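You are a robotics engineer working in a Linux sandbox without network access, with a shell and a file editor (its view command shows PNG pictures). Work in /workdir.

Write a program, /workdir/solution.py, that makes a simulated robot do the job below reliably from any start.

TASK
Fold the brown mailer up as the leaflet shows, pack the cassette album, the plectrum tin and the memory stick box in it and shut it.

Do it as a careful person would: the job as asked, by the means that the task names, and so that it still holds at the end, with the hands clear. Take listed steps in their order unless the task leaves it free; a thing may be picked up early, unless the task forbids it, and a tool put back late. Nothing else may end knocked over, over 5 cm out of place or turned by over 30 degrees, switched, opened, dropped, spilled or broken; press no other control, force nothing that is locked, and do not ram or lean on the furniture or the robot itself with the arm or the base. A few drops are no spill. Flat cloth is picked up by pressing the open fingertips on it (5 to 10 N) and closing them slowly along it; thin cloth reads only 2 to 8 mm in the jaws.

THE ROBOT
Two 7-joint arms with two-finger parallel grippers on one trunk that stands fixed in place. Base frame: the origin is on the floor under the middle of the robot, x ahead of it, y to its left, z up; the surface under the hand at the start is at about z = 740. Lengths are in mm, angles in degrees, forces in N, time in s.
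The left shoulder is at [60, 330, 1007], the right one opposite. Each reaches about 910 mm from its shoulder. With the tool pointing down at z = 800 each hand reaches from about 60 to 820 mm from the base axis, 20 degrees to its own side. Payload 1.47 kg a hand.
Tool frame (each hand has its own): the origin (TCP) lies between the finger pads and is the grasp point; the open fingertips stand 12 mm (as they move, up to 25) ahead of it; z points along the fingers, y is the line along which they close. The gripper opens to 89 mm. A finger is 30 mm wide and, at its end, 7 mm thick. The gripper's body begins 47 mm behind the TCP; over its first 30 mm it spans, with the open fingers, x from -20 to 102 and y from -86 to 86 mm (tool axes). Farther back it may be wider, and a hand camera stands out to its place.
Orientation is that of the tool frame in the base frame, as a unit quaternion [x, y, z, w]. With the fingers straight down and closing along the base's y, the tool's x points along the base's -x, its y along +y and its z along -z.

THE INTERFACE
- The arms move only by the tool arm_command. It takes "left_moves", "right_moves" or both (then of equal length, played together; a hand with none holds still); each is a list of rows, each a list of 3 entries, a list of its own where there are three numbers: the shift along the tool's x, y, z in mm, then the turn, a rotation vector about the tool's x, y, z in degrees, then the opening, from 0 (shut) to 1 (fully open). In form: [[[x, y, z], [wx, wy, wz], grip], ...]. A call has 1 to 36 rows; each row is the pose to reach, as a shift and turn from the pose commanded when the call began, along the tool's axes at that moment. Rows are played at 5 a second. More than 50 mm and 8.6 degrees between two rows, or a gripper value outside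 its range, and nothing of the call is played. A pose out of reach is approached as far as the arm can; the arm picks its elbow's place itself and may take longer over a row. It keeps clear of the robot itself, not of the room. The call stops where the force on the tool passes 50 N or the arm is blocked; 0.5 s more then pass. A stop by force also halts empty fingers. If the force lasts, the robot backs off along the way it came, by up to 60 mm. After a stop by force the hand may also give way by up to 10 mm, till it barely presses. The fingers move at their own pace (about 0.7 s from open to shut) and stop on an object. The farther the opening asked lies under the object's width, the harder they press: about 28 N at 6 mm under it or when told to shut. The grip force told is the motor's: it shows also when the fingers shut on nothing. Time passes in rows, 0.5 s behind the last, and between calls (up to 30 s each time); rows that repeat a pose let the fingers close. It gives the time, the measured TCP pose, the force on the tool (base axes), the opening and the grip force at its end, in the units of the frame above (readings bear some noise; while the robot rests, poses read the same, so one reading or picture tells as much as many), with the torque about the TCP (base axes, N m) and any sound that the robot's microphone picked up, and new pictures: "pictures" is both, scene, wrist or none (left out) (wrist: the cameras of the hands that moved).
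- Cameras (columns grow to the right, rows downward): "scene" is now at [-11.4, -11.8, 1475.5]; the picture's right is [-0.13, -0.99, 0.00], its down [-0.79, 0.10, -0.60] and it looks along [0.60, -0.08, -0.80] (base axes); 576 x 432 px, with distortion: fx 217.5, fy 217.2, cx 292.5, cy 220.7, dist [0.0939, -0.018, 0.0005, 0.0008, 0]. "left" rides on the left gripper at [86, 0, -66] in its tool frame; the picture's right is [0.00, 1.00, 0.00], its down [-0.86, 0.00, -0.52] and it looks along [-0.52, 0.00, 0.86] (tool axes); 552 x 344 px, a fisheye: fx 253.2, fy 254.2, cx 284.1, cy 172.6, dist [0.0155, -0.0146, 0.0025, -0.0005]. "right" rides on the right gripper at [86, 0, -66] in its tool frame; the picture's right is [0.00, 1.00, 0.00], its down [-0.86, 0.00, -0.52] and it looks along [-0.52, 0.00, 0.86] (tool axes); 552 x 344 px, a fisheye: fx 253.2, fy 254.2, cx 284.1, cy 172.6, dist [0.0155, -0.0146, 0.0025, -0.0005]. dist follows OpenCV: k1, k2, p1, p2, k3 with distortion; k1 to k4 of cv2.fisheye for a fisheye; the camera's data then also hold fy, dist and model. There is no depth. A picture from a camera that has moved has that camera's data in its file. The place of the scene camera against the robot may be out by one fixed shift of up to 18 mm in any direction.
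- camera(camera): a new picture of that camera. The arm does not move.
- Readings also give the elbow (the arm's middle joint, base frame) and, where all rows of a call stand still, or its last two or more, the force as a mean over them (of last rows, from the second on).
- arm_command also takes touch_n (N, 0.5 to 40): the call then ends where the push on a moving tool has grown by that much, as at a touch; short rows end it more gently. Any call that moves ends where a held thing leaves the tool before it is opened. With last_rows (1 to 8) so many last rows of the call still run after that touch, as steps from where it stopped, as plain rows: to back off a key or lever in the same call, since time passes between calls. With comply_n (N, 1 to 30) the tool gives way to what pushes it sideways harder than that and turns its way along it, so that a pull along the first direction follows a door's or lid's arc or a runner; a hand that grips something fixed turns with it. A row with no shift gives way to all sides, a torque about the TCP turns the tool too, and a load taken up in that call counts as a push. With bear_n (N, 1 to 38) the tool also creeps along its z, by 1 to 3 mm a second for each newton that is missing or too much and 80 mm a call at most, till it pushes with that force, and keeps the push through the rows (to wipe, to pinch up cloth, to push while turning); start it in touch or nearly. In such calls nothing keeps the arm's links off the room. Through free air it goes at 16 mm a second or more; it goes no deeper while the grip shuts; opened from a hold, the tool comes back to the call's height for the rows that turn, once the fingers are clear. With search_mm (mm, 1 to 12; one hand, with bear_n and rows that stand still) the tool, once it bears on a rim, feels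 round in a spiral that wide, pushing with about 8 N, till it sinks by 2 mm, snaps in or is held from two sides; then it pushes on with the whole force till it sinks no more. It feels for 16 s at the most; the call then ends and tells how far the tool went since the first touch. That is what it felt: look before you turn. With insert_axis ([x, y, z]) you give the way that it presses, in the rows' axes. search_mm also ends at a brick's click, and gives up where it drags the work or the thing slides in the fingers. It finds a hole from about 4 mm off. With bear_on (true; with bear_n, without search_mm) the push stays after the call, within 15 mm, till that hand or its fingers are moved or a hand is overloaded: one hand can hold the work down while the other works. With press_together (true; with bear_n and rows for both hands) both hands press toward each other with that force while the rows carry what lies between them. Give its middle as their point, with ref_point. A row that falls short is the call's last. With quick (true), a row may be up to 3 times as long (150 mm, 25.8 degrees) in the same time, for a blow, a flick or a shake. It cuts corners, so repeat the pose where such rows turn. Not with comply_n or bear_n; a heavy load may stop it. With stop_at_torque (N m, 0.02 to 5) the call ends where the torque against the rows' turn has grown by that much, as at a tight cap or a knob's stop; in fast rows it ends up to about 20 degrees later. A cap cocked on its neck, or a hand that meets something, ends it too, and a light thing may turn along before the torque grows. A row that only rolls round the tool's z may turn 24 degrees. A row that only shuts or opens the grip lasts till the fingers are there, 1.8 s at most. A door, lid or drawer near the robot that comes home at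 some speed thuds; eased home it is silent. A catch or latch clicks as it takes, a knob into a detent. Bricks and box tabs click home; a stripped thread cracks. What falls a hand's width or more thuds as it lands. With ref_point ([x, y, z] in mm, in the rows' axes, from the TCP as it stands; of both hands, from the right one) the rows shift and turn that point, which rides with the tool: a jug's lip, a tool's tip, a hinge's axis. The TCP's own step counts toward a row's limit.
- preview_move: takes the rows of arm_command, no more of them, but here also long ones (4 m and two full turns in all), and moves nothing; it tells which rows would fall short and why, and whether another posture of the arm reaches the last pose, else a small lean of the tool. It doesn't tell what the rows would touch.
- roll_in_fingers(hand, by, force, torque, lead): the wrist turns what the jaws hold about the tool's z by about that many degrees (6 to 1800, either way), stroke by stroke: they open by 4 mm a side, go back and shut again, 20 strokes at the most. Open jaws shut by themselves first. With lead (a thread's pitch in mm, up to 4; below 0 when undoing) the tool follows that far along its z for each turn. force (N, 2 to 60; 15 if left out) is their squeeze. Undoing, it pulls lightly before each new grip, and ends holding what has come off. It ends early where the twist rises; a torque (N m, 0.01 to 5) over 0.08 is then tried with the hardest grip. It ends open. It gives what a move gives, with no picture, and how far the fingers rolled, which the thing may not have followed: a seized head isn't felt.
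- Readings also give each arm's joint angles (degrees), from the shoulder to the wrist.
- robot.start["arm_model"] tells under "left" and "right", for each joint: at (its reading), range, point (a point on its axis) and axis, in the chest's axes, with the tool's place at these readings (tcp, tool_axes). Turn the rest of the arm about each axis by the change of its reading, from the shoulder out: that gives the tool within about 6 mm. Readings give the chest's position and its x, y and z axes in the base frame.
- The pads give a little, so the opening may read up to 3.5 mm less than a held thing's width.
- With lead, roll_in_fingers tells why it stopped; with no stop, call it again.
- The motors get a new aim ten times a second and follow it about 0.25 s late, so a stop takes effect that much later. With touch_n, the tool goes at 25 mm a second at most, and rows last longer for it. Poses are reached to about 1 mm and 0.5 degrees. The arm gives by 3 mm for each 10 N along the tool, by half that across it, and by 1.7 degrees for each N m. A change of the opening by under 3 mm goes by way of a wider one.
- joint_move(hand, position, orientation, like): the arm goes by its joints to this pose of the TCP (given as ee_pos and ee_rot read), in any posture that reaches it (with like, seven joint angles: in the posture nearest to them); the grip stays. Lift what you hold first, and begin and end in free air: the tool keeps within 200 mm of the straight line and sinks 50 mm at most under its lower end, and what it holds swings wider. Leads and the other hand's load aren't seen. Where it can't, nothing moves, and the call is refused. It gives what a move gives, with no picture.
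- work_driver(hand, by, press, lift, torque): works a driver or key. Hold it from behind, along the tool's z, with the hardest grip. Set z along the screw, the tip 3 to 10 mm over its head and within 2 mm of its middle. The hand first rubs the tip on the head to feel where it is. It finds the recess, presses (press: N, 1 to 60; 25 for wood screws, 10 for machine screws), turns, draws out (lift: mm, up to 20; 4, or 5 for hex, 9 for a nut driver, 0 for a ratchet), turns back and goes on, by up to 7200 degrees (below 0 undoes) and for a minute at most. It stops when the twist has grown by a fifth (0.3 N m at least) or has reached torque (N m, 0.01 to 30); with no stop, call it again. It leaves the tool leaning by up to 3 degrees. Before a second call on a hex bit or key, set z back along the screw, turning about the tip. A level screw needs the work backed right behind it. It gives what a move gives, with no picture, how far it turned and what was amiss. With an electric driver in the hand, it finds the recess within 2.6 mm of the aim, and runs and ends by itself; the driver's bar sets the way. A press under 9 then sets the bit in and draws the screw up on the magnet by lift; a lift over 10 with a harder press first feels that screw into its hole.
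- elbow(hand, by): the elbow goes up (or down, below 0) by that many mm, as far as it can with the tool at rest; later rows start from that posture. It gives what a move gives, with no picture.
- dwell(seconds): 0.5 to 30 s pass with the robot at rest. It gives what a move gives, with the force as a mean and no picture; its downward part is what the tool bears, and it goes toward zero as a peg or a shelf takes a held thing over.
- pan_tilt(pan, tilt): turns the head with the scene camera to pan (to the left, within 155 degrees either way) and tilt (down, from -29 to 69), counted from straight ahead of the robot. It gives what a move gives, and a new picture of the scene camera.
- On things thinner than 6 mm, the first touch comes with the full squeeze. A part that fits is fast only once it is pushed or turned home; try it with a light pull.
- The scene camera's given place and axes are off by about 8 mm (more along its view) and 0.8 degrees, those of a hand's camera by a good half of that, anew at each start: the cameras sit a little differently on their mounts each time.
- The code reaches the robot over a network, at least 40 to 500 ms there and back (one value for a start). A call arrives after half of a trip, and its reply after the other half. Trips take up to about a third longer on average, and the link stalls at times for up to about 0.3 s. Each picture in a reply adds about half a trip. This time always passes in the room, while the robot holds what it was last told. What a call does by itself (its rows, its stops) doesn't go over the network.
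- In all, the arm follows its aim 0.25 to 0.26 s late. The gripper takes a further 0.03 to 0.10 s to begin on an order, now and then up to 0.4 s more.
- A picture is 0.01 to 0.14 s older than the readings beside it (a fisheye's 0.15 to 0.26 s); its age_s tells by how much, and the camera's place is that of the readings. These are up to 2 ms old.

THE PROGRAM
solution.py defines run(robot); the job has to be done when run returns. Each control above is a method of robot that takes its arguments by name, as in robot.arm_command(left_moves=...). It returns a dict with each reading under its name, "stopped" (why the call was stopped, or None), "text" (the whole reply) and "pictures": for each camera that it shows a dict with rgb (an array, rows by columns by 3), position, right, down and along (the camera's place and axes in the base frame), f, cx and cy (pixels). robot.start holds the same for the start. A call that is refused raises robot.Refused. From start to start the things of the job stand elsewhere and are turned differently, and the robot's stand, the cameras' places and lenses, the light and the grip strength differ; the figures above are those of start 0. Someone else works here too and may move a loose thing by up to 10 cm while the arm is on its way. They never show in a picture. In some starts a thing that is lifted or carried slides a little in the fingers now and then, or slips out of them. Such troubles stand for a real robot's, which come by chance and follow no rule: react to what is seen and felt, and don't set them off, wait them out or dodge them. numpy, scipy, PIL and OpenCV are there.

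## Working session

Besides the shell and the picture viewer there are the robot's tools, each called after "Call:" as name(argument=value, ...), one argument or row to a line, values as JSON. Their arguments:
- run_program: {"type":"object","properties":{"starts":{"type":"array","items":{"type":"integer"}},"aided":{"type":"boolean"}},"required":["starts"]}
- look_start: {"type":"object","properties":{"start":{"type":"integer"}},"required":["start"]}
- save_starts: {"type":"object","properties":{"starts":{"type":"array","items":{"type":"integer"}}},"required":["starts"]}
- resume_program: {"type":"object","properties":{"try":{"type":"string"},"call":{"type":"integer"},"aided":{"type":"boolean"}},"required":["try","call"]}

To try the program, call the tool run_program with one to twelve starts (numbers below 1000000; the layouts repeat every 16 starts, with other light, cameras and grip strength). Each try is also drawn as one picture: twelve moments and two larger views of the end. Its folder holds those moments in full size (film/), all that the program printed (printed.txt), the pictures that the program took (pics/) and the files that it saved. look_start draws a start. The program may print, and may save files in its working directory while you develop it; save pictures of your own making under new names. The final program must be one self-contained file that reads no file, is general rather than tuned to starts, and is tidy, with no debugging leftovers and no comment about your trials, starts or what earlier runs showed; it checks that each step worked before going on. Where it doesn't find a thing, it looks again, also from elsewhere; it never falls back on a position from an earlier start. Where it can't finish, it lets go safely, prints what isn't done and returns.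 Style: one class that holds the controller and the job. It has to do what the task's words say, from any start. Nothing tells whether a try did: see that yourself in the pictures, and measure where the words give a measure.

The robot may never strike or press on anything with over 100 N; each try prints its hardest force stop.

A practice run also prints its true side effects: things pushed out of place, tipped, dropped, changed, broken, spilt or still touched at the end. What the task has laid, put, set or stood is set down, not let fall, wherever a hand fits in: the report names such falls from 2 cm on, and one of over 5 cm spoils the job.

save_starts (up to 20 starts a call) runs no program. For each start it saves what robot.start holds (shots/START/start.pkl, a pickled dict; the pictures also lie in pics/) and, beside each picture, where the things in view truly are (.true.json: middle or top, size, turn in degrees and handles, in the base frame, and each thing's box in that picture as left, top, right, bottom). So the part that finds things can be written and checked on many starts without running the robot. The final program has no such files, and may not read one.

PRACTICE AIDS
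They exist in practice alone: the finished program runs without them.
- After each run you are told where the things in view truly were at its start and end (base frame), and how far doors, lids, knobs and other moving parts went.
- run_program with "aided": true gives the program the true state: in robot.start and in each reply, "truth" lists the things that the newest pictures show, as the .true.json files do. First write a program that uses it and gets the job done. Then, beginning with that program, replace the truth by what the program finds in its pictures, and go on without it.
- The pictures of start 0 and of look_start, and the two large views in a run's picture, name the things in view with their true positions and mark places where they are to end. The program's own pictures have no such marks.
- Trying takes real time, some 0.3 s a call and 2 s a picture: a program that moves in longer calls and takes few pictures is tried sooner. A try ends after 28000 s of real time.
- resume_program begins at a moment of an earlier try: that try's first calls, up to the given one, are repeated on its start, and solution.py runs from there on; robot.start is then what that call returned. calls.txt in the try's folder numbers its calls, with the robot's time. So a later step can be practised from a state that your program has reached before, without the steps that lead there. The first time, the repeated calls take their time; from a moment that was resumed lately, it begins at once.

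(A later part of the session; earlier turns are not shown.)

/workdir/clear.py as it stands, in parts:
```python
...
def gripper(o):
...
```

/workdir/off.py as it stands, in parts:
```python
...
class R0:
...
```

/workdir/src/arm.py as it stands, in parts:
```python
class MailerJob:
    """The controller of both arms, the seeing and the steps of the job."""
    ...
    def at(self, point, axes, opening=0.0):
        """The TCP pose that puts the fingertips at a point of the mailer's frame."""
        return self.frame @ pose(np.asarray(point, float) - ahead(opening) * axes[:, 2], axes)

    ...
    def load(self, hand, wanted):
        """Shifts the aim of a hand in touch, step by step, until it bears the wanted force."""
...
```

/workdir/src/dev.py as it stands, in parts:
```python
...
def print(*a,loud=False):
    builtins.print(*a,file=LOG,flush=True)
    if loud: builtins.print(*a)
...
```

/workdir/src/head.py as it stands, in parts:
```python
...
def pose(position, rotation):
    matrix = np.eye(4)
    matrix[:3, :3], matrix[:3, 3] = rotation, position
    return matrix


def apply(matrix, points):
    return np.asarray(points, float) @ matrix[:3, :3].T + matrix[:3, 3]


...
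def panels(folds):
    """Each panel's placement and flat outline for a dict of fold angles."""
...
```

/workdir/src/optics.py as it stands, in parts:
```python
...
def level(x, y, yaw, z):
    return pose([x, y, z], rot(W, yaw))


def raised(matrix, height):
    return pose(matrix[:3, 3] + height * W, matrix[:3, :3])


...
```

```bash
cd /workdir && cat src/pack.py src/lid.py src/dev.py
```

```text
    # --------------------------------------------------------------- packing

    def plan_grasp(self, stance, place, room):
        """The hand, its pose in the thing's own frame, and the thing's pose in the box that suit best.

        The hand leans along the thing, with its camera on the raised side.
        """
        u, v, turn, w = stance.berth
        options = []
        for hand, lean, end in product(SIDE, stance.leans, (1, -1)):
            axes = tool(end * U, -end * U, lean)
            height = stance.size[2] - min(stance.size[2] - 3, 20) + 15 * sin(lean)
            grasp = pose(height * W - ahead(stance.size[1]) * axes[:, 2], axes)
            pick = place @ grasp
            span = np.linalg.norm(pick[:3, 3] + 60 * W - 240 * pick[:3, 2] - self.shoulder(hand))
            if not 225 < span < 720:
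                continue
            joints, miss = self.posture(hand, pick)
            camera = apply(pick, [100, 0, -50])
            cell = np.clip(np.round((camera[:2] - MAP[0, 0]) / CELL), 0, np.array(room.shape) - 1).astype(int)
            near_box = np.all(np.abs(apply(np.linalg.inv(self.frame), camera) - [0, 90, 0]) < [115, 190, 170])
            cost = (30 * miss + lean + max(0, span - 650) + max(0, 310 - span) / 2 + max(0, 35 - room[tuple(cell)]) * 2
                    + 150 * near_box + max(0, SIDE[hand] * pick[1, 3] - 100) + abs(joints[2]) / 2
                    + 60 * self.tried[stance, hand, lean, end])
            rim_reach = ((WALL + CARD - w - height) * sin(lean) + 20) / cos(lean)
            for half in (0, 180):
                berth = level(u, v, turn + half, w)
                if (np.abs(apply(berth, -end * rim_reach * U))[:2] < [74, 50]).all():
                    there, miss = self.inverse(hand, self.frame @ berth @ grasp, joints)
                    swing = abs((heading(self.frame @ berth) - heading(place) + 180) % 360 - 180)
                    limits = np.abs(np.array([joints, there])[..., None] - self.model[hand]['range'])
                    options.append((cost + 30 * miss + swing / 5 + 3 * max(0, swing - 140)
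                                    + np.maximum(0, 20 - limits).sum(), Grasp(hand, grasp, berth, (stance, hand, lean, end))))
        if not options or min(cost for cost, _ in options) > 500:
            raise Mishap('a thing lies out of reach')
        self.note('grasp', *[x for o in sorted(options, key=lambda option: option[0])[:2] for x in (o[0], *o[1].kind[1:])])
        return min(options, key=lambda option: option[0])[1]

    def hover(self, hand, goal, opening):
        """Brings a hand to a pose over something, by the air unless it is nearly there."""
        if np.abs(self.aim[hand] - goal)[:3].dot([200, 200, 200, 1]).max() > 130:
            self.park(HAND[-SIDE[hand]])
            self.lift(hand)
            self.fly(hand, self.within_reach(hand, raised(goal, self.frame[2, 3] + self.clear + 25 - goal[2, 3])))
        self.move(hand, [goal], opening, step=20, rest=2)

    def candidates(self, name):
        """Stances and places in which a thing may lie on the table, as seen from several sides."""
        for out, camera in ((400, 'scene'), (250, 'scene'), (400, 'right'), (400, 'left')):
            for hand in SIDE:
                self.park(hand, out)
            view = self.view(camera)
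            if camera == 'scene':
                room = self.surroundings(view)[0]
            for stance, place in self.spot(view, name):
                yield stance, place, room

    def home_in(self, name, stance, place, room):
        """Comes down over a thing, looking at it on the way; gives its stance and place and the grasp."""
        for rise in (130, 55):
            grasp = self.plan_grasp(stance, place, room)
            self.tried[grasp.kind] += 1
            for _ in range(3):
                goal = raised(place @ grasp.pose, rise)
                self.hover(grasp.hand, self.within_reach(grasp.hand, goal) if rise > 100 else goal,
                           min(stance.size[1] + 24, OPEN))
                view, before = self.view(grasp.hand), place
                fits = [(*self.outline(view, each, place, rise / 3, rise / 3), each) for each in THINGS[name]]
                quality, place, seen = max(fits, key=lambda fit: fit[0])
                if quality < SURE or seen is not stance and rise < 100:
                    raise Mishap(f'the {name} is not as it was seen')
                stance = seen
                if rise > 100 or np.linalg.norm(place[:3, 3] - before[:3, 3]) < 6:
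                    break
            self.tried[grasp.kind] -= 1
        return stance, place, grasp

    def find(self, name):
        """Brings a hand over a thing on the table, ready to take it."""
        for candidate in self.candidates(name):
            try:
                return self.home_in(name, *candidate)
            except Mishap as mishap:
                print(f'looking for the {name}: {mishap}')
        raise Mishap(f'the {name} was not found')

    def pick(self, hand, width, goal):
        """Goes down round a thing and closes the fingers on it."""
        self.move(hand, [raised(goal, 28)], step=10)
        if self.move(hand, [goal], step=4, rest=2, touch_n=6):
            raise Mishap('the fingers came down on something')
        self.set_jaws(hand, width - 9)
        self.note('picked', self.last[f'{hand}_opening'], self.last[f'{hand}_grasp_force'], self.force(hand))
        if not -4.5 < self.last[f'{hand}_opening'] - width < 2.5:
            raise Mishap('the fingers did not close on the thing')
        self.carried = hand, width

    def carry(self, poses, step=22, **options):
        """Moves the held thing; tells whether it touched something. Where it slips out, that is a mishap."""
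        hand, width = self.carried
        stopped = self.move(hand, poses, step=step, rest=1, **options)
        if self.last[f'{hand}_opening'] < width - 5 or stopped and 'left the tool' in self.last['stopped']:
            self.carried = None
            raise Mishap('the thing slipped out of the fingers')
        return stopped

    def set_down(self, goal, leeway):
        """Lowers the held thing until it stands and lets go, unless it is held up higher than the leeway."""
        def short():
            return self.measured(hand)[2, 3] - goal[2, 3]

        hand, width = self.carried
        if not self.carry([raised(goal, 14)], 5, touch_n=4):
            self.carry([raised(goal, -22)], 1.5, touch_n=3)
        self.note('down', short(), self.force(hand), self.last[f'{hand}_opening'])
        if 5 < short() < 35:
            self.carry([goal], 1.5, touch_n=10)
            self.note('firmer', short(), self.force(hand), self.last[f'{hand}_opening'])
        if short() > leeway:
            return False
        self.carried = None
        self.set_jaws(hand, width + 8)
        self.move(hand, [raised(self.aim[hand], 30)], step=6)
        return True

    def fetch(self, name):
        """Finds a thing on the table, carries it round the lid and sets it down in the box."""
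        def aloft(u, v):
            return self.frame @ level(u, v, heading(grasp.berth), ALOFT) @ grasp.pose

        stance, place, grasp = self.find(name)
        self.tried[grasp.kind] += 1
        source, side = place @ grasp.pose, np.sign(apply(np.linalg.inv(self.frame), place[:3, 3])[0])
        self.pick(grasp.hand, stance.size[1], source)
        self.carry([raised(source, ALOFT), aloft(185 * side, -10)])
        self.inhand(grasp.hand, name, stance, grasp.pose)
        for _ in range(2):
            self.look()
            self.carry([aloft(85 * side, -10), aloft(*grasp.berth[:2, 3])])
            if self.set_down(self.frame @ grasp.berth @ grasp.pose, 20):
                return
            self.carry([aloft(*grasp.berth[:2, 3]), aloft(185 * side, -10)])
        self.carry([raised(source, ALOFT)])
        self.set_down(source, ALOFT)

    def inhand(self, hand, name, stance, grasp):
        view = self.view(hand)
        expected = self.measured(hand) @ np.linalg.inv(grasp)
        t = self.truth[name]
        self.note('inhand', apply(np.linalg.inv(expected), t['centre']) - stance.size[2] / 2 * W, t['tilt'], self.last[f'{hand}_opening'])

    def packed(self, name):
        """Looks into the box from above; tells whether a thing's colour shows there."""
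        stance = THINGS[name][0]
        s = min(HAND, key=lambda s: np.linalg.norm(self.homeward(HAND[s], -40 * s * U)))
        self.hover(HAND[s], self.at([-40 * s, 0, 150], tool(s * U), OPEN), OPEN)
        view = self.view(HAND[s])
        grid = apply(self.frame, np.moveaxis(np.mgrid[-78:79:2, -54:55:2, 30:31][..., 0], 0, -1))
        seen = self.coloured(view, stance.colour, grid, np.ones(grid.shape[:2], bool))
        if stance.colour == 'white':
            seen &= sample(view['brown'], project(view, grid)) < 0.55
        self.note('packed', 4 * seen.sum(), *self.truth[name]['centre'], self.truth[name]['tilt'])
        return 4 * seen.sum() > 0.25 * np.prod(stance.face)

    def pack(self, name):
        """Puts a thing in the box, as often as it takes to see it there."""
        for _ in range(6):
            try:
                self.fetch(name)
            except Mishap as mishap:
                print(f'packing the {name}: {mishap}', self.last['stopped'], [self.fingertip(h) for h in SIDE])
                self.withdraw()
                self.look()
                print(self.truth[name])
            if self.packed(name):
                return
        raise Mishap(f'the {name} is not in the box')

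    # --------------------------------------------------------------- closing

    def tilt(self):
        """How far the lid leans forward from the upright."""
        return self.folds['back'] + self.folds['lid'] - 90

    def on_lid(self, name, point, tilt, flap=0.0):
        """Where a point of the lid or of its flap lies at this tilt; a closing lid may draw the back wall upright."""
        back = np.interp(tilt, [0, 40], [self.folds['back'], 90])
        return apply(panels({'back': back, 'lid': tilt + 90 - back, 'flap': flap})[name][0], point)

    def hold_box(self, s):
        """Holds the box down by the outer edge of a side wall, clear of the wing's way."""
        self.hold_down(HAND[s], [97 * s, -10, WALL - 7], tool(s * U, s * U, 27), 5 * s * U)

    def back_off(self, hand, opening):
        """Opens the jaws and draws the hand back along its fingers."""
        self.set_jaws(hand, opening)
        self.move(hand, [self.aim[hand] @ pose(-60 * W, np.eye(3))], step=15)

    def raise_lid(self, s):
        """Pinches a wing and swings the lid up by it; the hand turns with the lid."""
        def pinch(turn):
            return self.frame @ pose(self.on_lid('lid', [76.5 * s, 193, 43], start + turn),
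                                     tool(V, -V, max(-10, start + 55) + turn))

        hand, start = HAND[s], self.tilt()
        self.let_go()
        self.park(HAND[-s])
        above = np.linalg.inv(self.frame) @ pinch(0) @ pose(-30 * W, np.eye(3))
        self.approach(hand, above[:3, 3], above[:3, :3], 40)
        self.move(hand, [pinch(0)], step=8, rest=1)
        self.set_jaws(hand, 0)
        if self.last[f'{hand}_opening'] < 1.5:
            raise Mishap('the fingers missed the wing')
        self.note('pinch', self.last[f'{hand}_opening'], self.force(hand))
        self.move(hand, [pinch(turn) for turn in np.linspace(0, min(55, -8 - start), 15)[1:]], rest=6)
        self.note('raised', self.force(hand))
        self.back_off(hand, 40)
        self.folds['lid'] += 23

    def bend_flap(self, s):
        """Pinches the flap and carries it back, so that it folds against the lid."""
        def pinch(tilt, flap):
            return self.at(self.on_lid('flap', [25 * s, 281.5, MID], tilt, flap), tool(-s * U, -V, tilt + flap), 3)

        hand = HAND[s]
        self.hold_box(-s)
        tip = self.on_lid('flap', [25 * s, 311.5, 0], self.tilt(), self.folds['flap'])
        self.approach(hand, tip - 25 * W - 14 * V, tool(-s * U, -V, 5), 80)
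        self.move(hand, [pinch(-5, 0)], step=8)
        self.set_jaws(hand, 0)
        if self.last[f'{hand}_opening'] < 1.5:
            raise Mishap('the fingers missed the flap')
        self.note('pinch', self.last[f'{hand}_opening'], self.force(hand))
        self.move(hand, [pinch(*pair) for pair in np.linspace((-5, 0), (-78, 113), 24)[1:]], rest=6)
        self.note('peak', self.force(hand), self.force(HAND[-s]), look=True)
        self.move(hand, [pinch(*pair) for pair in np.linspace((-78, 113), (-20, 60), 14)[1:]], rest=3)
        self.note('returned', self.force(hand), self.force(HAND[-s]))
        self.back_off(hand, 40)
        self.folds.update(lid=-28, flap=57)

    def shut_lid(self, s, opening=66):
        """Leads the flap into the box with one finger and presses the lid home with the other."""
        def straddle(tilt, flap):
            axes = tool(-s * U, -V, np.interp(tilt, [20, 60], [0, 22]))
            v, finger = (np.interp(tilt + flap, [70, 110], pair) for pair in ((297, 290), (7, 0)))
            rearward = axes[:, 1] * np.sign(axes[1, 1])
            return self.on_lid('flap', [25 * s, v, 0], tilt, flap) + (finger + opening / 2) * rearward, axes

        hand = HAND[s]
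        self.hold_box(-s)
        start, rest = self.tilt(), self.folds['flap']
        self.approach(hand, *straddle(start - 8, rest), opening)
        keys = [start, (start + 45) / 2 + 5, max(45, start + 10)], [rest, min(rest + 10, 115), 115]
        self.move(hand, [self.at(*straddle(tilt, np.interp(tilt, *keys)), opening)
                         for tilt in np.linspace(start - 8, 60, 50)], step=8, rest=3)
        self.note('led', self.force(hand), self.fingertip(hand), look=True)
        drop = self.fingertip(hand)[2] + opening / 2 * sin(22) - (WALL + CARD + 1)
        self.move(hand, [self.shifted(hand, -24 * V), self.shifted(hand, -24 * V - drop * W)], step=3, rest=4)
        self.note('down', self.force(hand), self.fingertip(hand), look=True)
        self.load(hand, 10 * W)
        self.wait(2 * SET_TIME)
        self.note('pressed', self.force(hand), self.fingertip(hand), look=True)
        self.move(hand, [self.shifted(hand, 10 * W - 3 * V)], step=3)
        self.lift(hand)
        self.let_go()
        self.folds.update(lid=90, flap=88)

    def square_up(self):
        """Squeezes the shut box between the hands, so that its front and back wall stand upright."""
        def beside(s, gap):
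            return np.array([28, s * (HALF_DEPTH + MID + 13 + gap), 68]), tool(s * U, s * U, 20)

        for s, hand in HAND.items():
            self.approach(hand, *beside(s, 20))
        self.move_both({hand: [self.at(*beside(s, -3))] for s, hand in HAND.items()}, step=1.5, touch_n=15)
        self.note('squeezed', *[x for h in SIDE for x in (self.force(h), self.fingertip(h))], look=True)
        self.move_both({hand: [self.at(*beside(s, 10))] for s, hand in HAND.items()}, step=3)

    def press_tops(self):
        """Presses the tops of both side walls level."""
        for s, hand in HAND.items():
            self.approach(hand, np.array([84 * s, 0, WALL + 12]), tool(V))
        self.move_both({hand: [self.shifted(hand, -8 * W)] for hand in SIDE}, step=2, rest=3)
        for push, hand in product((12, 24, 34), SIDE):
            self.load(hand, push * W)
        self.note('tops', *[x for h in SIDE for x in (self.force(h), self.fingertip(h))])
        self.move_both({hand: [raised(self.measured(hand), 20)] for hand in SIDE}, step=3)

    def close_box(self):
        """Raises the lid, bends its flap and shuts it, with the hand that stands more to the side of it."""
        def awkward(s):
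            home = self.homeward(HAND[s], 150 * V)
            return max(0, 38 - np.degrees(np.arctan2(s * home[0], -home[1] - 150))) + max(0, np.linalg.norm(home) - 640) / 5

        s = min(HAND, key=awkward)
        self.note('hand', s, awkward(1), awkward(-1))
        self.clear = 275
        self.achieve('raising the lid', partial(self.raise_lid, s), {'back': (75, 95), 'lid': (-110, 20)},
                     lambda: self.tilt() > -52, 5)
        self.achieve('bending the flap', partial(self.bend_flap, s), {'lid': (-90, 30), 'flap': (-20, 100)},
                     lambda: self.folds['flap'] > 42)
        self.achieve('shutting the lid', partial(self.shut_lid, s), {'lid': (-60, 95), 'flap': (20, 120)},
                     lambda: self.tilt() > 85)
        self.achieve('squaring the box', self.square_up, {'front': (75, 95), 'back': (75, 95), 'lid': (70, 100)},
                     lambda: min(self.folds['front'], self.folds['back']) > 88, 1, False)
        self.press_tops()
        self.look({'lid': (40, 100)})
        if self.tilt() < 85:
            raise Mishap('the lid did not stay shut')

import builtins
LOG=open('log.txt','w')
def print(*a,loud=False):
    builtins.print(*a,file=LOG,flush=True)
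    if loud: builtins.print(*a)
np.set_printoptions(precision=1,suppress=True,linewidth=200)
NAMES={'front wall':'front','back wall':'back','tuck flap':'flap','lid flap':'flap'}
class Spy:
    v=False
    def __init__(s,r): s.r=r; s.n=0; s.start=r.start; s.Refused=r.Refused
    def __getattr__(s,k):
        f=getattr(s.r,k)
        def g(**kw):
            s.n+=1; r=f(**kw)
            if Spy.v and 'left_force' in r: print('   .',s.n,k,'+'.join(a[:1] for a in kw if 'moves' in a) or kw.get('hand','')[:1],'L',np.array(r['left_force']),np.array(r['left_ee_pos']),'R',np.array(r['right_force']))
            for l in r.get('text','').split('\n'):
                if 'out of reach' in l or 'fell short' in l or 'click' in l or 'thud' in l or 'sound' in l: print('  !',s.n,l[:150])
            return r
        return g
class Dev(MailerJob):
    cams=('scene',); piv=()
    def __init__(s,robot):
        super().__init__(Spy(robot)); s.truth={k:dict(centre=[0,0,0],yaw=0,tilt=0) for k in ('brown mailer',*THINGS)}; s.take(robot.start)
        for h in SIDE:
            o=robot.start[h+'_opening']; s.grip[h]=0.0 if o<5 else OPEN if o>87 else o
    def take(s,r):
        s.fresh={t['name'].replace('brown mailer ',''):t for t in r.get('truth',[]) or []}
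        for t in r.get('truth',[]) or []: s.truth[t['name'].replace('brown mailer ','')]=t
    def true_folds(s):
        f={}
        for k,t in s.truth.items():
            if 'now' not in t: continue
            k=NAMES.get(k,k).replace('lid wing','wing').replace('outer wall','outer')
            if 'inner wall' in k or 'wall top' in k: f[k+' x']=t['now']; k=k.split()[0]+' roll'; f[k]=f.get(k,0)+t['now']
            else: f[k]=t['now']
        return f
    def peek(s,tag='',cams=('scene',)):
        old=s.true_folds()
        P={}
        for c in cams:
            s.take(s.robot.camera(camera=c))
            P.update({k:apply(np.linalg.inv(s.frame),s.fresh[k]['pivot'])[1:].round() for k in s.piv if k in s.fresh})
        if P: print('      ',P)
        m=s.truth['brown mailer']; f=s.true_folds()
        print(s.robot.n,tag,'t=%.0f'%s.last['t'],m['centre'],m['yaw'],m['tilt'],{''.join(w[0] for w in k.split()):round(v,1) for k,v in sorted(f.items()) if abs(v-old.get(k,0))>0.5})
    def locate(s,tag='',cams=('scene',)):
        s.peek(tag,cams); m=s.truth['brown mailer']; s.folds=s.true_folds()
        yaw=m['yaw']
        s.frame=pose([*m['centre'][:2],740],rot(W,yaw))
    def note(s,*a,look=False):
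        print(s.robot.n,*[np.round(x,1) if not isinstance(x,str) else x for x in a])
        if look: s.peek('   ',s.cams)
    records=[]
    def view(s,camera):
        r=s.robot.camera(camera=camera); s.take(r)
        s.shots.append((camera,r['pictures'][camera],r.get('truth'))); return s.prepared(camera,r['pictures'][camera])
    shots=[]; base=0
    def record(s,tag):
        import pickle
        s.records.append(dict(tag=tag,shots=s.shots,frame=s.frame.copy(),mounts=dict(s.mounts),folds=dict(s.folds),call=s.robot.n+s.base,aim=dict(s.aim))); s.shots=[]
        pickle.dump(s.records,open('records.pkl','wb'))
    def err(s,tag):
        m=s.truth['brown mailer']; print(s.robot.n,tag,'t=%.0f'%s.last['t'],'err',np.r_[s.frame[:2,3]-m['centre'][:2],heading(s.frame)-m['yaw']])
    def tlook(s,tag,park=True):
        if park:
            for h in SIDE: s.park(h)
        old=s.true_folds()
        for c in MOUNT_ERROR: s.view(c)
        s.record(tag); m=s.truth['brown mailer']; f=s.folds=s.true_folds()
        print(s.robot.n,tag,'t=%.0f'%s.last['t'],m['centre'],m['yaw'],m['tilt'],{''.join(w[0] for w in k.split())+k[-1]*(k=='flap'):round(v,1) for k,v in sorted(f.items()) if abs(v-old.get(k,0))>1 and k[-1]!='x'})
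        s.frame=level(*m['centre'][:2],m['yaw'],s.frame[2,3])
    def note(s,*a,look=False):
        if a[0]=='look':
            s.record('look'); s.records[-1]['ranges']=a[2]; m=s.truth['brown mailer']
            T=s.truth; s.truth={t['name'].replace('brown mailer ',''):t for _,_,L in s.records[-1]['shots'] for t in L or []}; f=s.true_folds(); s.truth=T
            if not a[2] and a[1]>0.25 and np.abs(np.r_[s.frame[:2,3]-m['centre'][:2],heading(s.frame)-m['yaw']]).max()<1.8: return
            print(s.robot.n,'LOOK t=%.0f q=%.2f'%(s.last['t'],a[1]),np.r_[s.frame[:2,3],heading(s.frame)],'err',np.r_[s.frame[:2,3]-m['centre'][:2],heading(s.frame)-m['yaw']],'tilt %d'%m['tilt'] if m['tilt'] else '',
                  ' '.join('%s=%.0f%s'%(''.join(w[0] for w in k.split())+k[-1]*(k=='flap'),s.folds[k],'(%.0f)'%f[k] if k in f else '') for k in a[2]))
            return
        if a[0]=='outline':
            t=[t for k,t in s.truth.items() if k in THINGS and THINGS[k][0].colour==a[2].colour]; P=a[5]
            if a[1]!='scene' or a[3]*a[4]>0.15:
                print(s.robot.n,'  seen',a[1],a[2].colour,a[2].size[2],'%d/%d'%(100*a[3],100*a[4]),(np.linalg.inv(s.frame)@P)[:3,3],*[('err',np.r_[P[:3,3]+a[2].size[2]/2*W-t[0]['centre'],(heading(P)-t[0]['yaw']+90)%180-90].round(1).tolist(),t[0]['tilt'])] if t else '')
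            if a[1]!='scene': s.record('outline'); s.records[-1]['fit']=(tuple(a[2]),P)
            return
        if a[0] in s.quiet: return
        print(s.robot.n,*[np.round(x,1) if not isinstance(x,str) else x for x in a])
        if look and s.peeking: s.peek('   ',s.cams)
    peeking=False
    quiet=('before','a','b','open','off','nudge','held','half','back','behind')
    def restore(s,path,call):
        import pickle
        r=[r for r in pickle.load(open('/workdir/runs/'+path+'/records.pkl','rb')) if r['call']<=call][-1]
        s.frame,s.mounts,s.folds=r['frame'],r['mounts'],defaultdict(float,r['folds'])
        s.holding={h for h in SIDE if s.force(h)[2]>10}
        for h in s.holding: s.aim[h]=r.get('aim',s.aim)[h]
```

```bash
cd /workdir && ls runs | tail -12 && ls runs/084* && ls runs/084*25*/film && head -60 runs/084*25*/log.txt
```

```text
079_start13
079_start3
079_start5
079_start8
080_start13
081_start12
082_start12
083_start12
084_start16
084_start23
084_start25
084_start29
runs/084_start16:
calls.txt
film
film.png
log.txt
pics
printed.txt
records.pkl
solution.py

runs/084_start23:
calls.txt
film
film.png
log.txt
pics
printed.txt
records.pkl
solution.py

runs/084_start25:
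calls.txt
film
film.png
log.txt
pics
printed.txt
records.pkl
solution.py

runs/084_start29:
calls.txt
film
film.png
log.txt
pics
printed.txt
records.pkl
solution.py
00_0s.png
01_102s.png
02_244s.png
03_449s.png
04_614s.png
05_790s.png
06_921s.png
07_1035s.png
08_1106s.png
09_1231s.png
10_1388s.png
11_1513s.png
3 place [ 593.6 -131.5  -38.7] [423.6 -31.5 -86.7] 0.6 18
44 place [491.1 -66.7 -68.3] [431.1 -16.7 -86.3] 0.2 7
64 place [455.1 -30.9 -78.1] [425.1 -20.9 -87.1] 0.2 4
85 place [440.1 -24.3 -81.7] [430.1 -14.3 -87.7] 0.1 3
90 placed t=231 err [-0.5 -0.5 -0.7]
113 peak [0.7 0.2 0.8] [ 40.5 193.6  18.9]
118 LOOK t=299 q=0.38 [440.8 -25.8 -81. ] err [-0.2  0.2 -0. ]  rw=95(96)
147 peak [-0.1 -0.3  0.8] [-40.3 193.6  19.1]
152 LOOK t=381 q=0.34 [440.5 -24.7 -81.7] err [-0.5 -0.7 -0.7]  lw=94(96)
180 LOOK t=438 q=0.38 [440.7 -24.8 -81.3] err [-0.3  0.2 -0.3]  f=12(14)
205 peak [-4.4  1.1  7.4] [-77.3   8.7  40.7]
213 LOOK t=508 q=0.31 [439.9 -24.7 -81.6] err [-1.1  0.3 -0.6]  b=81(81) l=-92(-90) fp=6 rbe=-39(-37) lbe=-39
240 peak [ 0.2 -0.9 12. ] [-30.5 -19.2  32.2]
245 LOOK t=582 q=0.40 [443.5 -23.6 -80.9] err [-0.5  0.4  0.1]  f=89(88) rfe=-13(-13) lfe=-11(-13)
250 peak [ 0.8  0.3 -0.2] [ 0.1 -0.2 25.5] 79.0
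255 LOOK t=614 q=0.40 [442.9 -23.3 -81.1] err [-0.1  0.7 -0.1]  f=76(76) rfe=78(79)
260 peak [ 0.1 -1.   0.1] [-0.6 -1.1 25.9] 79.6
265 LOOK t=646 q=0.41 [443.3 -23.5 -81.1] err [ 0.3  0.5 -0.1]  b=82(80) rbe=85(85)
288 peak [-0.7  0.7 -0.3] [-0.8 -1.8 27.6] 79.2
293 LOOK t=704 q=0.37 [443.3 -23.9 -80.8] err [0.3 0.1 0.2]  f=71(71) lfe=81(81)
298 peak [-0.2 -0.7  0.6] [-0.7 -1.7 27.3] 79.2
303 LOOK t=736 q=0.37 [443.5 -23.5 -80.7] err [0.5 0.5 0.3]  b=74(72) lbe=83(83)
312 LOOK t=759 q=0.38 [444.9 -23.4 -81. ] err [ 0.9  0.6 -0. ]  f=89(89)
319 peak [1.2 4.2 1.6] [-78.4  71.5  79.8]
325 LOOK t=790 q=0.38 [441.8 -23.4 -80.3] err [-0.2  0.6 -0.3]  b=83(82) l=-90(-87)
353 LOOK t=845 q=0.32 [442.  -22.4 -80.5] err [ 0.   1.6 -0.5]  lr=23
377 d [ 0.8 -0.1  4.1] [-0.5 -1.3 27.2] 9.8 7.5
384 load [-0.2  0.2 27. ] [-83.4 -10.3  19.9]
387 load [-0.8 -0.7 36.2] [-83.7 -10.2  18.7]
  ! 390 heard: click, click
393 load [ 0.8  2.1 40.7] [-83.8 -10.5  16.8]
399 LOOK t=933 q=0.38 [441.9 -22.8 -80.8] err [-0.1  1.2 -0.8]  lo=92 b=85(83) f=85(85)
427 LOOK t=989 q=0.44 [442.8 -21.7 -80.6] err [ 0.8  1.3 -0.6]  rr=20
433 d [ 5.  -0.   5.6] [-1.7 -0.7 25. ] 10.9 9.8
  ! 436 heard: click, click
439 load [ 1.  -0.4 27.8] [86.7 -9.7 16.5]
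445 LOOK t=1035 q=0.42 [442.8 -22.8 -80.4] err [ 0.8  0.2 -0.4]  ro=90 b=85(84) f=85(85)
451 LOOK t=1044 q=0.42 [442.9 -23.1 -80.8] err [ 0.9  0.9 -0.8]  l=-90
454   seen scene white 16 78/69 [370.9  15.5   0. ] ('err', [-9.3, 5.3, -0.2, 1.7], 0)
458   seen right white 16 72/54 [377.9  21.8   0. ] ('err', [-1.9, -0.6, -0.2, 0.1], 0)
460   seen right white 16 68/43 [377.1  22.8   0. ] ('err', [-1.0, 0.3, -0.2, 0.1], 0)
463 picked 42.1 20.0 [ 0.1 -0.1  0.3]
465 inhand [ 0.6 -0.3 -1.2] 0 42.1
470 down 1.0 [-0.1  0.   0.4] 42.1
476 packed 1524 433.0 -24.0 751.0 0
480   seen scene blue 16 80/82 [ 328.  -143.7    0. ] ('err', [-1.3, 4.7, -0.2, -0.6], 0)
484   seen right blue 16 73/66 [ 332.4 -143.8    0. ] ('err', [-0.7, 0.3, -0.2, -1.0], 0)
486   seen right blue 16 70/66 [ 332.4 -143.8    0. ] ('err', [-0.7, 0.3, -0.2, -1.0], 0)
489 picked 39.2 24.8 [ 0.  -0.2 -0.1]
491 inhand [1.1 0.4 0.4] 0 39.2
496 down -0.6 [-0.7 -0.2  0.5] 39.2
500 packed 2548 438.0 -24.0 767.0 0
504   seen scene orange 17 75/49 [-127.3  285.     0. ] ('err', [2.1, -3.0, 0.3, 0.0], 90)
508   seen left orange 69 31/17 [-115.3  286.8    0. ] ('err', [5.9, -14.6, 26.3, 0.0], 90)
508   seen left orange 17 60/24 [-129.3  282.9    0. ] ('err', [-0.3, -1.4, 0.3, 0.6], 90)
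510   seen left orange 69 27/11 [-113.8  281.4    0. ] ('err', [0.8, -16.9, 26.3, 1.4], 90)
510   seen left orange 17 55/31 [-128.8  283.5    0. ] ('err', [0.4, -1.8, 0.3, 0.2], 90)
513 picked 68.7 21.3 [ 0.2 -0.   0.3]
515 inhand [ 0.2 -0.2 -1.1] 90 68.7
520 down 0.3 [0.8 1.3 0.7] 68.7
```

```bash
cd /workdir && cat > o15.py <<'E'
import pickle,sys,numpy as np
R=pickle.load(open(sys.argv[1]+'/records.pkl','rb'))
for r in R:
    out=[]
    for c,p,T in r['shots']:
        for t in T or []:
            if t['name'] in('cassette album',): out=[t['centre'],t['yaw'],t['tilt']]
    print(r['call'],r['tag'],len(r['shots']),out)
E
python3 o15.py runs/084_start25 | head -20; sed -n 1,100p runs/084_start25/calls.txt | cut -c1-150
```

```text
90 look 15 [[693.0, 179.0, 774.0], 1.0, 0]
101 look 2 [[693.0, 179.0, 774.0], 1.0, 0]
118 look 2 [[693.0, 179.0, 774.0], 1.0, 0]
124 look 3 [[693.0, 179.0, 774.0], 1.0, 0]
134 look 2 [[693.0, 179.0, 774.0], 1.0, 0]
152 look 2 [[701.0, 152.0, 748.0], -3.0, 90]
158 look 3 [[701.0, 152.0, 748.0], -3.0, 90]
169 look 2 [[701.0, 152.0, 748.0], -3.0, 90]
180 look 2 [[701.0, 152.0, 748.0], -3.0, 90]
186 look 3 [[701.0, 152.0, 748.0], -3.0, 90]
198 look 2 [[701.0, 152.0, 748.0], -3.0, 90]
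213 look 2 [[701.0, 152.0, 748.0], -3.0, 90]
219 look 3 [[701.0, 152.0, 748.0], -3.0, 90]
230 look 2 [[701.0, 152.0, 748.0], -3.0, 90]
245 look 2 [[701.0, 152.0, 748.0], -3.0, 90]
255 look 2 [[701.0, 152.0, 748.0], -3.0, 90]
265 look 2 [[701.0, 152.0, 748.0], -3.0, 90]
272 look 3 [[701.0, 152.0, 748.0], -3.0, 90]
283 look 2 [[701.0, 152.0, 748.0], -3.0, 90]
293 look 2 [[701.0, 152.0, 748.0], -3.0, 90]
1 3.0 s joint_move
2 8.0 s joint_move
3 8.2 s camera
4 15.4 s joint_move
5 17.2 s arm_command
6 18.9 s arm_command
7 22.9 s arm_command
8 26.0 s joint_move
9 28.5 s arm_command
10 30.2 s arm_command
11 34.1 s arm_command
12 35.8 s arm_command
13 37.3 s arm_command
14 38.9 s arm_command
15 40.6 s arm_command
16 42.1 s arm_command
17 50.1 s arm_command
18 58.0 s arm_command
19 66.0 s arm_command
20 74.0 s arm_command
21 77.7 s arm_command
22 79.8 s arm_command
23 81.6 s arm_command
24 84.0 s joint_move
25 85.7 s arm_command
26 87.8 s joint_move
27 88.0 s camera
28 90.8 s joint_move
29 93.8 s joint_move
30 94.0 s camera
31 97.7 s joint_move
32 97.9 s camera
33 101.9 s joint_move
34 104.4 s joint_move
35 104.6 s camera
36 107.5 s joint_move
37 107.7 s camera
38 112.0 s joint_move
39 112.2 s camera
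40 112.5 s camera
41 112.9 s camera
42 118.7 s joint_move
43 120.5 s joint_move
44 120.7 s camera
45 125.5 s joint_move
46 127.2 s arm_command
47 128.9 s arm_command
48 132.8 s arm_command
49 135.6 s joint_move
50 138.1 s arm_command
51 139.8 s arm_command
52 143.6 s arm_command
53 145.3 s arm_command
54 146.9 s arm_command
55 148.6 s arm_command
56 150.1 s arm_command
57 158.2 s arm_command
58 164.4 s arm_command
59 166.3 s arm_command
60 168.1 s arm_command
61 170.1 s joint_move
62 171.8 s arm_command
63 174.0 s joint_move
64 174.2 s camera
65 179.9 s joint_move
66 182.3 s arm_command
67 184.1 s arm_command
68 187.8 s arm_command
69 189.9 s joint_move
70 191.6 s arm_command
71 193.5 s arm_command
72 197.4 s arm_command
73 199.2 s arm_command
74 200.7 s arm_command
75 202.2 s arm_command
76 203.9 s arm_command
77 205.4 s arm_command
78 206.9 s arm_command
79 214.1 s arm_command
80 216.1 s arm_command
81 217.8 s arm_command
82 219.9 s joint_move
83 221.6 s arm_command
84 223.9 s joint_move
85 224.1 s camera
86 229.1 s joint_move
87 230.7 s joint_move
88 231.0 s camera
89 231.3 s camera
90 231.7 s camera
91 235.5 s joint_move
92 237.4 s arm_command
93 239.2 s arm_command
94 241.4 s arm_command
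95 243.7 s arm_command
96 245.7 s arm_command
97 247.5 s arm_command
98 249.0 s arm_command
99 250.5 s arm_command
100 250.7 s camera
```

View /workdir/runs/084_start25/film.png

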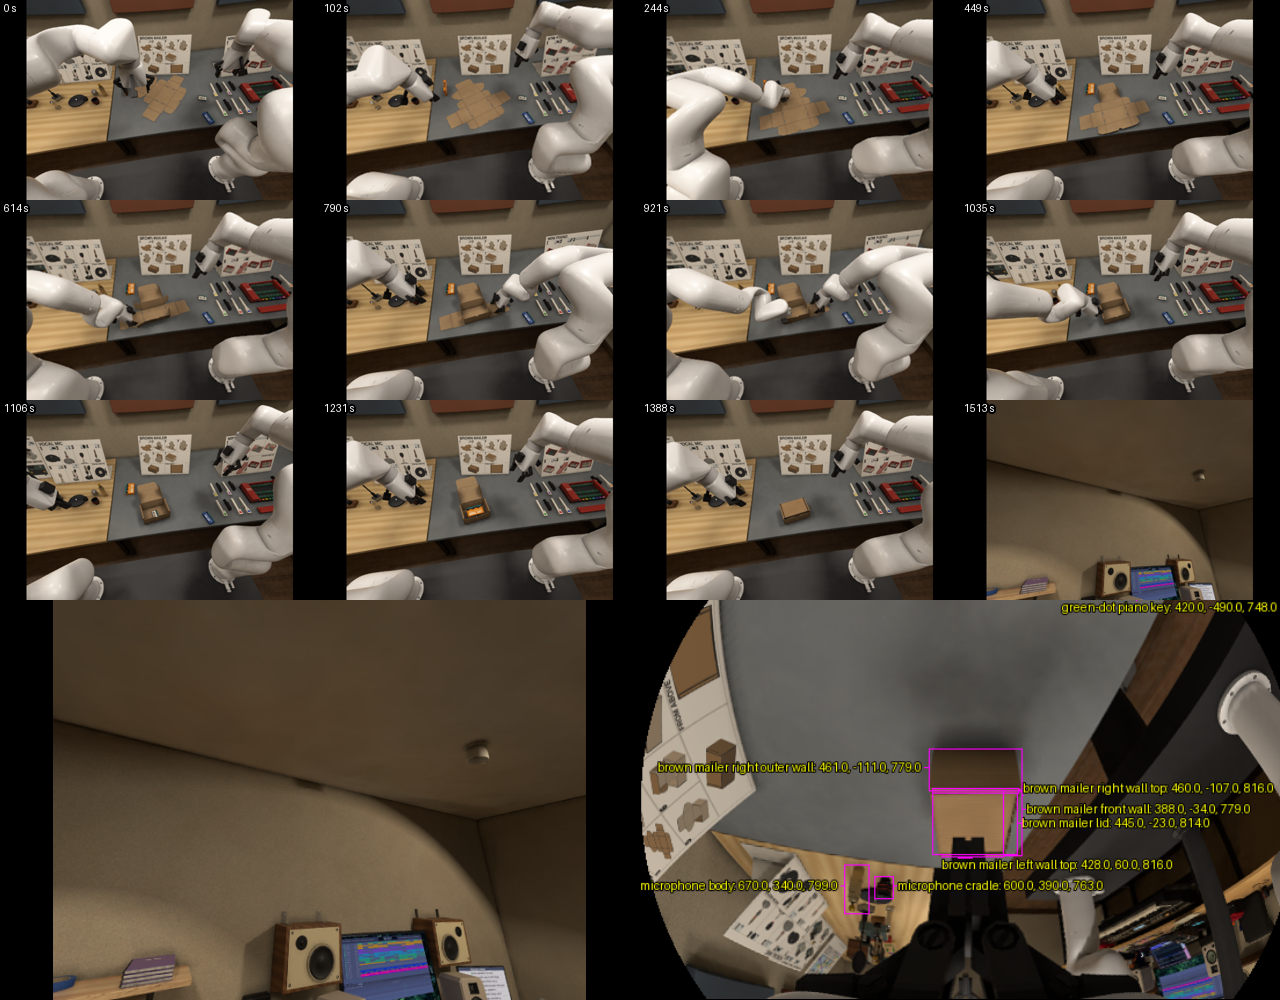

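```bash
cd /workdir && cat off.py && cat o9.py && cat clear.py | head -70 && ls shots
```

```text
import pickle,json,time,sys
exec(''.join(open(f'/workdir/src/{n}.py').read() for n in ('head','optics','arm','see','place','job','things','pack','lid')))
from PIL import Image
np.set_printoptions(precision=1,suppress=True,linewidth=200)
class R0:
    def __init__(s,n): s.start=pickle.load(open(f'/workdir/shots/{n}/start.pkl','rb'))
def truth(n): return {t['name']:t for c in ('left','right','scene') for t in json.load(open(f'/workdir/shots/{n}/pics/000_{c}.true.json'))['things']}
def draw(j,view,s=2,m=None,crop=True):
    view=j.corrected(view,j.mounts[view['camera']])
    im=cv2.resize(np.uint8(255*(view['rgb']/255)**0.7),None,fx=s,fy=s,interpolation=cv2.INTER_CUBIC)
    e=j.edges(view,j.folds); m=j.matches(view,2)
    for p,f,w,ms in zip(e['pixels'],e['free'],m['weight'],m['miss']):
        c=((0,255,0) if f else (0,255,255)) if w>0.2 and abs(ms)<1.2 else (255,0,0) if f else (255,0,255)
        cv2.circle(im,tuple(np.int32(np.round(((p+.5)*s-.5)*4))),4,c,-1,shift=2)
    if crop and len(e['pixels']):
        lo=np.maximum(e['pixels'].min(0)-12,0)*s; hi=(e['pixels'].max(0)+12)*s
        im=im[int(lo[1]):int(hi[1]),int(lo[0]):int(hi[0])]
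    return im
def montage(ims,dst,cols=3,size=None):
    if size: ims=[cv2.resize(i,None,fx=min(size[0]/i.shape[1],size[1]/i.shape[0]),fy=min(size[0]/i.shape[1],size[1]/i.shape[0]),interpolation=cv2.INTER_AREA) for i in ims]
    w=max(i.shape[1] for i in ims); h=max(i.shape[0] for i in ims); rows=-(-len(ims)//cols)
    o=np.zeros((h*rows,w*cols,3),np.uint8)
    for k,i in enumerate(ims): o[k//cols*h:k//cols*h+i.shape[0],k%cols*w:k%cols*w+i.shape[1]]=i
    Image.fromarray(o).save(dst)
MailerJob.note=lambda s,*a,**k: print(*[np.round(x,1) if not isinstance(x,str) else x for x in a])
import pickle,sys,numpy as np
from PIL import Image
R=pickle.load(open(f'runs/{sys.argv[1]}/records.pkl','rb'))
ims=[]
for r in R:
    if r['call'] in map(int,sys.argv[2:]):
        T={t['name'].replace('brown mailer ',''):t for _,_,L in r['shots'] for t in L or []}
        print(r['call'],{k:round(t['now'],1) for k,t in T.items() if 'now' in t},T['brown mailer'].get('tilt'))
        for c,p,_ in r['shots'][-3:]:
            if c!='scene': ims.append(np.array(p['rgb']))
Image.fromarray(np.vstack([np.hstack((ims+[0*ims[0]])[i:i+2]) for i in range(0,len(ims),2)])).save('v/a.png')
import sys
for f in ('lib.py','kin.py','model.py'): exec(open('/workdir/'+f).read())
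import cv2
def boxpts(lo,hi,d=4):
    g=[np.linspace(l,h,max(2,int((h-l)/d)+1)) for l,h in zip(lo,hi)]
    G=np.stack(np.meshgrid(*g,indexing='ij'),-1); m=np.zeros(G.shape[:3],bool)
    m[[0,-1]]=1; m[:,[0,-1]]=1; m[:,:,[0,-1]]=1
    return G[m]
def link(p,q,hx,r):
    out=[]
    for f in np.linspace(0,1,12):
        y,z=np.array(p)*(1-f)+np.array(q)*f
        for a in range(0,360,60):
            for x in np.linspace(-hx,hx,4): out.append([x,y+r*cd(a),z+r*sd(a)])
    return np.array(out)
_c={}
def gripper(o):
    o=round(o)
    if o in _c: return _c[o]
    a=ahead(o); P={}; h=o/2
    mir=lambda X:np.vstack([X,X*[1,-1,1]])
    P['tip']=mir(np.vstack([boxpts([-15,h,a-12],[15,h+4,a],3),boxpts([-13,h,a-12],[13,h+7,a-2],3)]))
    P['finger']=mir(np.vstack([boxpts([-15,h,a-42],[15,h+7,a-12]),boxpts([-9,h+7,a-42],[9,h+13,a-12])]))
    k=(h+42+6*(1-o/89),a-72-4*o/89)
    P['knuckle']=mir(np.vstack([link((h+10,a-47),(h+26,a-61),15,6),link((h+26,a-61),k,8,6),link(k,(35,-91),8,5),link((h+12,a-50),(20,-76),15,6)]))
    B=[]
    for z in np.linspace(-48,-160,18):
        hx=np.interp(-z,[48,55,160],[22,28,39]); hy=np.interp(-z,[48,100,160],[52,52,42])
        for t in range(0,360,8): B.append([hx*np.sign(cd(t))*abs(cd(t))**0.6,hy*np.sign(sd(t))*abs(sd(t))**0.6,z])
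    B+= [[x,y,-48] for x in np.linspace(-20,20,8) for y in np.linspace(-48,48,16)]
    P['body']=np.array(B); P['block']=boxpts([-62,-19,-126],[-35,19,-84],6)
    C=boxpts([-14,-14,-14],[14,14,14],5)@rot([0,1,0],-31).T+[95,0,-82]
    P['cam']=np.vstack([C,np.array([[38+50*f,y,-125+30*f] for f in np.linspace(0,1,10) for y in (-5,5)])])
    P['wrist']=np.array([[43*cd(t),43*sd(t),z] for z in np.linspace(-160,-300,15) for t in range(0,360,15)])
    _c[o]=P; return P
def polyd(Q,poly):
    poly=np.array(poly,float); A=poly; Bq=np.roll(poly,-1,0); E=Bq-A
    D=Q[:,None,:]-A[None]; t=np.clip((D*E).sum(-1)/(E*E).sum(-1),0,1)
    d=np.linalg.norm(D-t[...,None]*E,axis=-1).min(1)
    cr=E[:,0]*D[...,1]-E[:,1]*D[...,0]; inside=(cr>=0).all(1)|(cr<=0).all(1)
    return np.where(inside,0,d)
def world(p,R,o): return {k:(X-[0,0,ahead(o)])@R.T+p for k,X in gripper(o).items()}
def check(tag,a,p,R,o=0,lim=5,skip=(),other=None):
    W=world(np.array(p,float),R,o); res=[]
    for k,X in W.items():
        if X[:,2].min()<lim: res.append('%s/table %.0f'%(k,X[:,2].min()))
        for n,(T,poly) in panels(a).items():
            if (k,n) in skip: continue
            L=(X-T[:3,3])@T[:3,:3]; dp=polyd(L[:,:2],poly); dz=L[:,2]-HW
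            d=np.hypot(dp,np.maximum(0,abs(dz)-1.5)).min()
            if d<lim:
                ins=dz[dp==0]; pen=min(ins.max(),-ins.min()) if len(ins) else 0
                res.append('%s/%s %.0f'%(k,n,-pen-1.5 if pen>0 and d<1.5 else d))
    if other is not None:
        from scipy.spatial import cKDTree
        d=cKDTree(np.vstack(list(world(np.array(other[0],float),*other[1:]).values()))).query(np.vstack(list(W.values())))[0].min()
        if d<40: res.append('HANDS %.0f'%d)
    print(tag,np.round(p),'; '.join(res))
from scipy.spatial import cKDTree
def panel_pts(a,skip=(),d=4):
    out=[]
    for n,(T,poly) in panels(a).items():
        if n in skip: continue
        P=np.array(poly,float); lo,hi=P.min(0),P.max(0)
        G=np.stack(np.meshgrid(np.linspace(lo[0],hi[0],int((hi[0]-lo[0])/d)+2),np.linspace(lo[1],hi[1],int((hi[1]-lo[1])/d)+2)),-1).reshape(-1,2)
        G=G[polyd(G,poly)<0.1]; X=np.c_[G,np.full(len(G),HW)]@T[:3,:3].T+T[:3,3]
        out.append(X[X[:,2]>4])
    return np.vstack(out)
def allpts(p,R,o=0): return np.vstack(list(world(np.array(p,float),R,o).values()))
def search(frames,urange,vrange,azr,tr,rolls,w0=3,hand_w=0.6,n=1200):
0
1
10
11
12
13
14
15
2
3
4
5
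6
7
8
9
```

```bash
cd /workdir && cat > o16.py <<'E'
# ceiling map: lowest hand height over each cell of the mailer's frame
exec(open('off.py').read())
import re
src=open('clear.py').read()
cd,sd=cos,sin
exec(src[src.index('def boxpts'):src.index('def polyd')])
MailerJob.note=lambda s,*a,**k: None
class M(MailerJob):
    def __init__(s):
        super().__init__(R0(0)); s.frame=level(430,0,-88,740); s.log=[]; s.tag=''
        s.last=dict(s.last)
    def measured(s,h): return s.aim[h] if hasattr(s,'aim') else super().measured(h)
    def force(s,h): return np.array([0,0,0.])
    def move_both(s,paths,step=30,turn=7,rest=0,openings=None,may_stop=False,**o):
        for h,P in paths.items():
            g=np.broadcast_to((openings or {}).get(h,s.grip[h]),len(P))
            for goal,op in zip(P,g):
                a=s.aim[h]
                if 'touch_n' in o and goal[2,3]<a[2,3]-10: goal=raised(a,-6)
                for f in np.linspace(0,1,2+int(np.linalg.norm(goal[:3,3]-a[:3,3])/6)):
                    s.log.append((s.tag,np.linalg.inv(s.frame)@pose(a[:3,3]*(1-f)+goal[:3,3]*f,goal[:3,:3]),op))
                s.aim[h]=goal; s.grip[h]=op; s.last[h+'_opening']=max(op,2)
        return 'touch_n' in o
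    def fly(s,h,g): s.aim[h]=g
    def wait(s,t): pass
    def load(s,h,w): pass
    def look(s,r=()): pass
    def seat_tabs(s,h): return True
j=M()
def do(tag,f,*a,**folds):
    j.tag=tag; f(*a); j.folds.update({k.replace('_',' '):v for k,v in folds.items()})
do('wing',j.fold_wing,1,right_wing=95); do('wing',j.fold_wing,-1,left_wing=95)
do('front',j.pry_front,front=14); do('back',j.raise_back,back=81,lid=-90,right_back_ear=-38,left_back_ear=-38)
do('front',j.raise_front,front=88,right_front_ear=-12,left_front_ear=-12)
for s_ in (1,-1):
    do('ear',j.tuck_ear,s_,-1); do('ear',j.tuck_ear,s_,1)
for s_ in (-1,1): do('side',j.pry_side,s_); do('roll',j.roll_side,s_)
G=np.full((200,200),999.); who=np.full((200,200),'',object)
for tag,P,o in j.log:
    if P[2,3]>200: continue
    X=apply(P,np.vstack(list(gripper(o).values())))
    c=np.clip(np.round(X[:,:2]/4+100).astype(int),0,199)
    old=G.copy(); np.minimum.at(G,(c[:,0],c[:,1]),X[:,2]); who[G<old]=tag
G=np.minimum(G,G[::-1]); np.save('v/ceil.npy',G)
im=np.zeros((200,200,3),np.uint8)
for h,c in ((100,(60,60,60)),(75,(0,0,200)),(45,(0,200,0)),(25,(220,220,0)),(12,(255,0,0))): im[G<h]=c
im=cv2.resize(np.ascontiguousarray(im.transpose(1,0,2)[::-1]),None,fx=4,fy=4,interpolation=cv2.INTER_NEAREST)
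for _,o in panels({}).values(): cv2.polylines(im,[np.int32([(u+402,398-v) for u,v in o])],True,(255,255,255))
for k in range(-300,400,100): cv2.line(im,(402+k,0),(402+k,800),(90,90,90)); cv2.line(im,(0,398+k),(800,398+k),(90,90,90))
Image.fromarray(im).save('v/a.png')
E
python3 o16.py; grep -l plan_slide o*.py
```

```text
o4.py
o8.py
```

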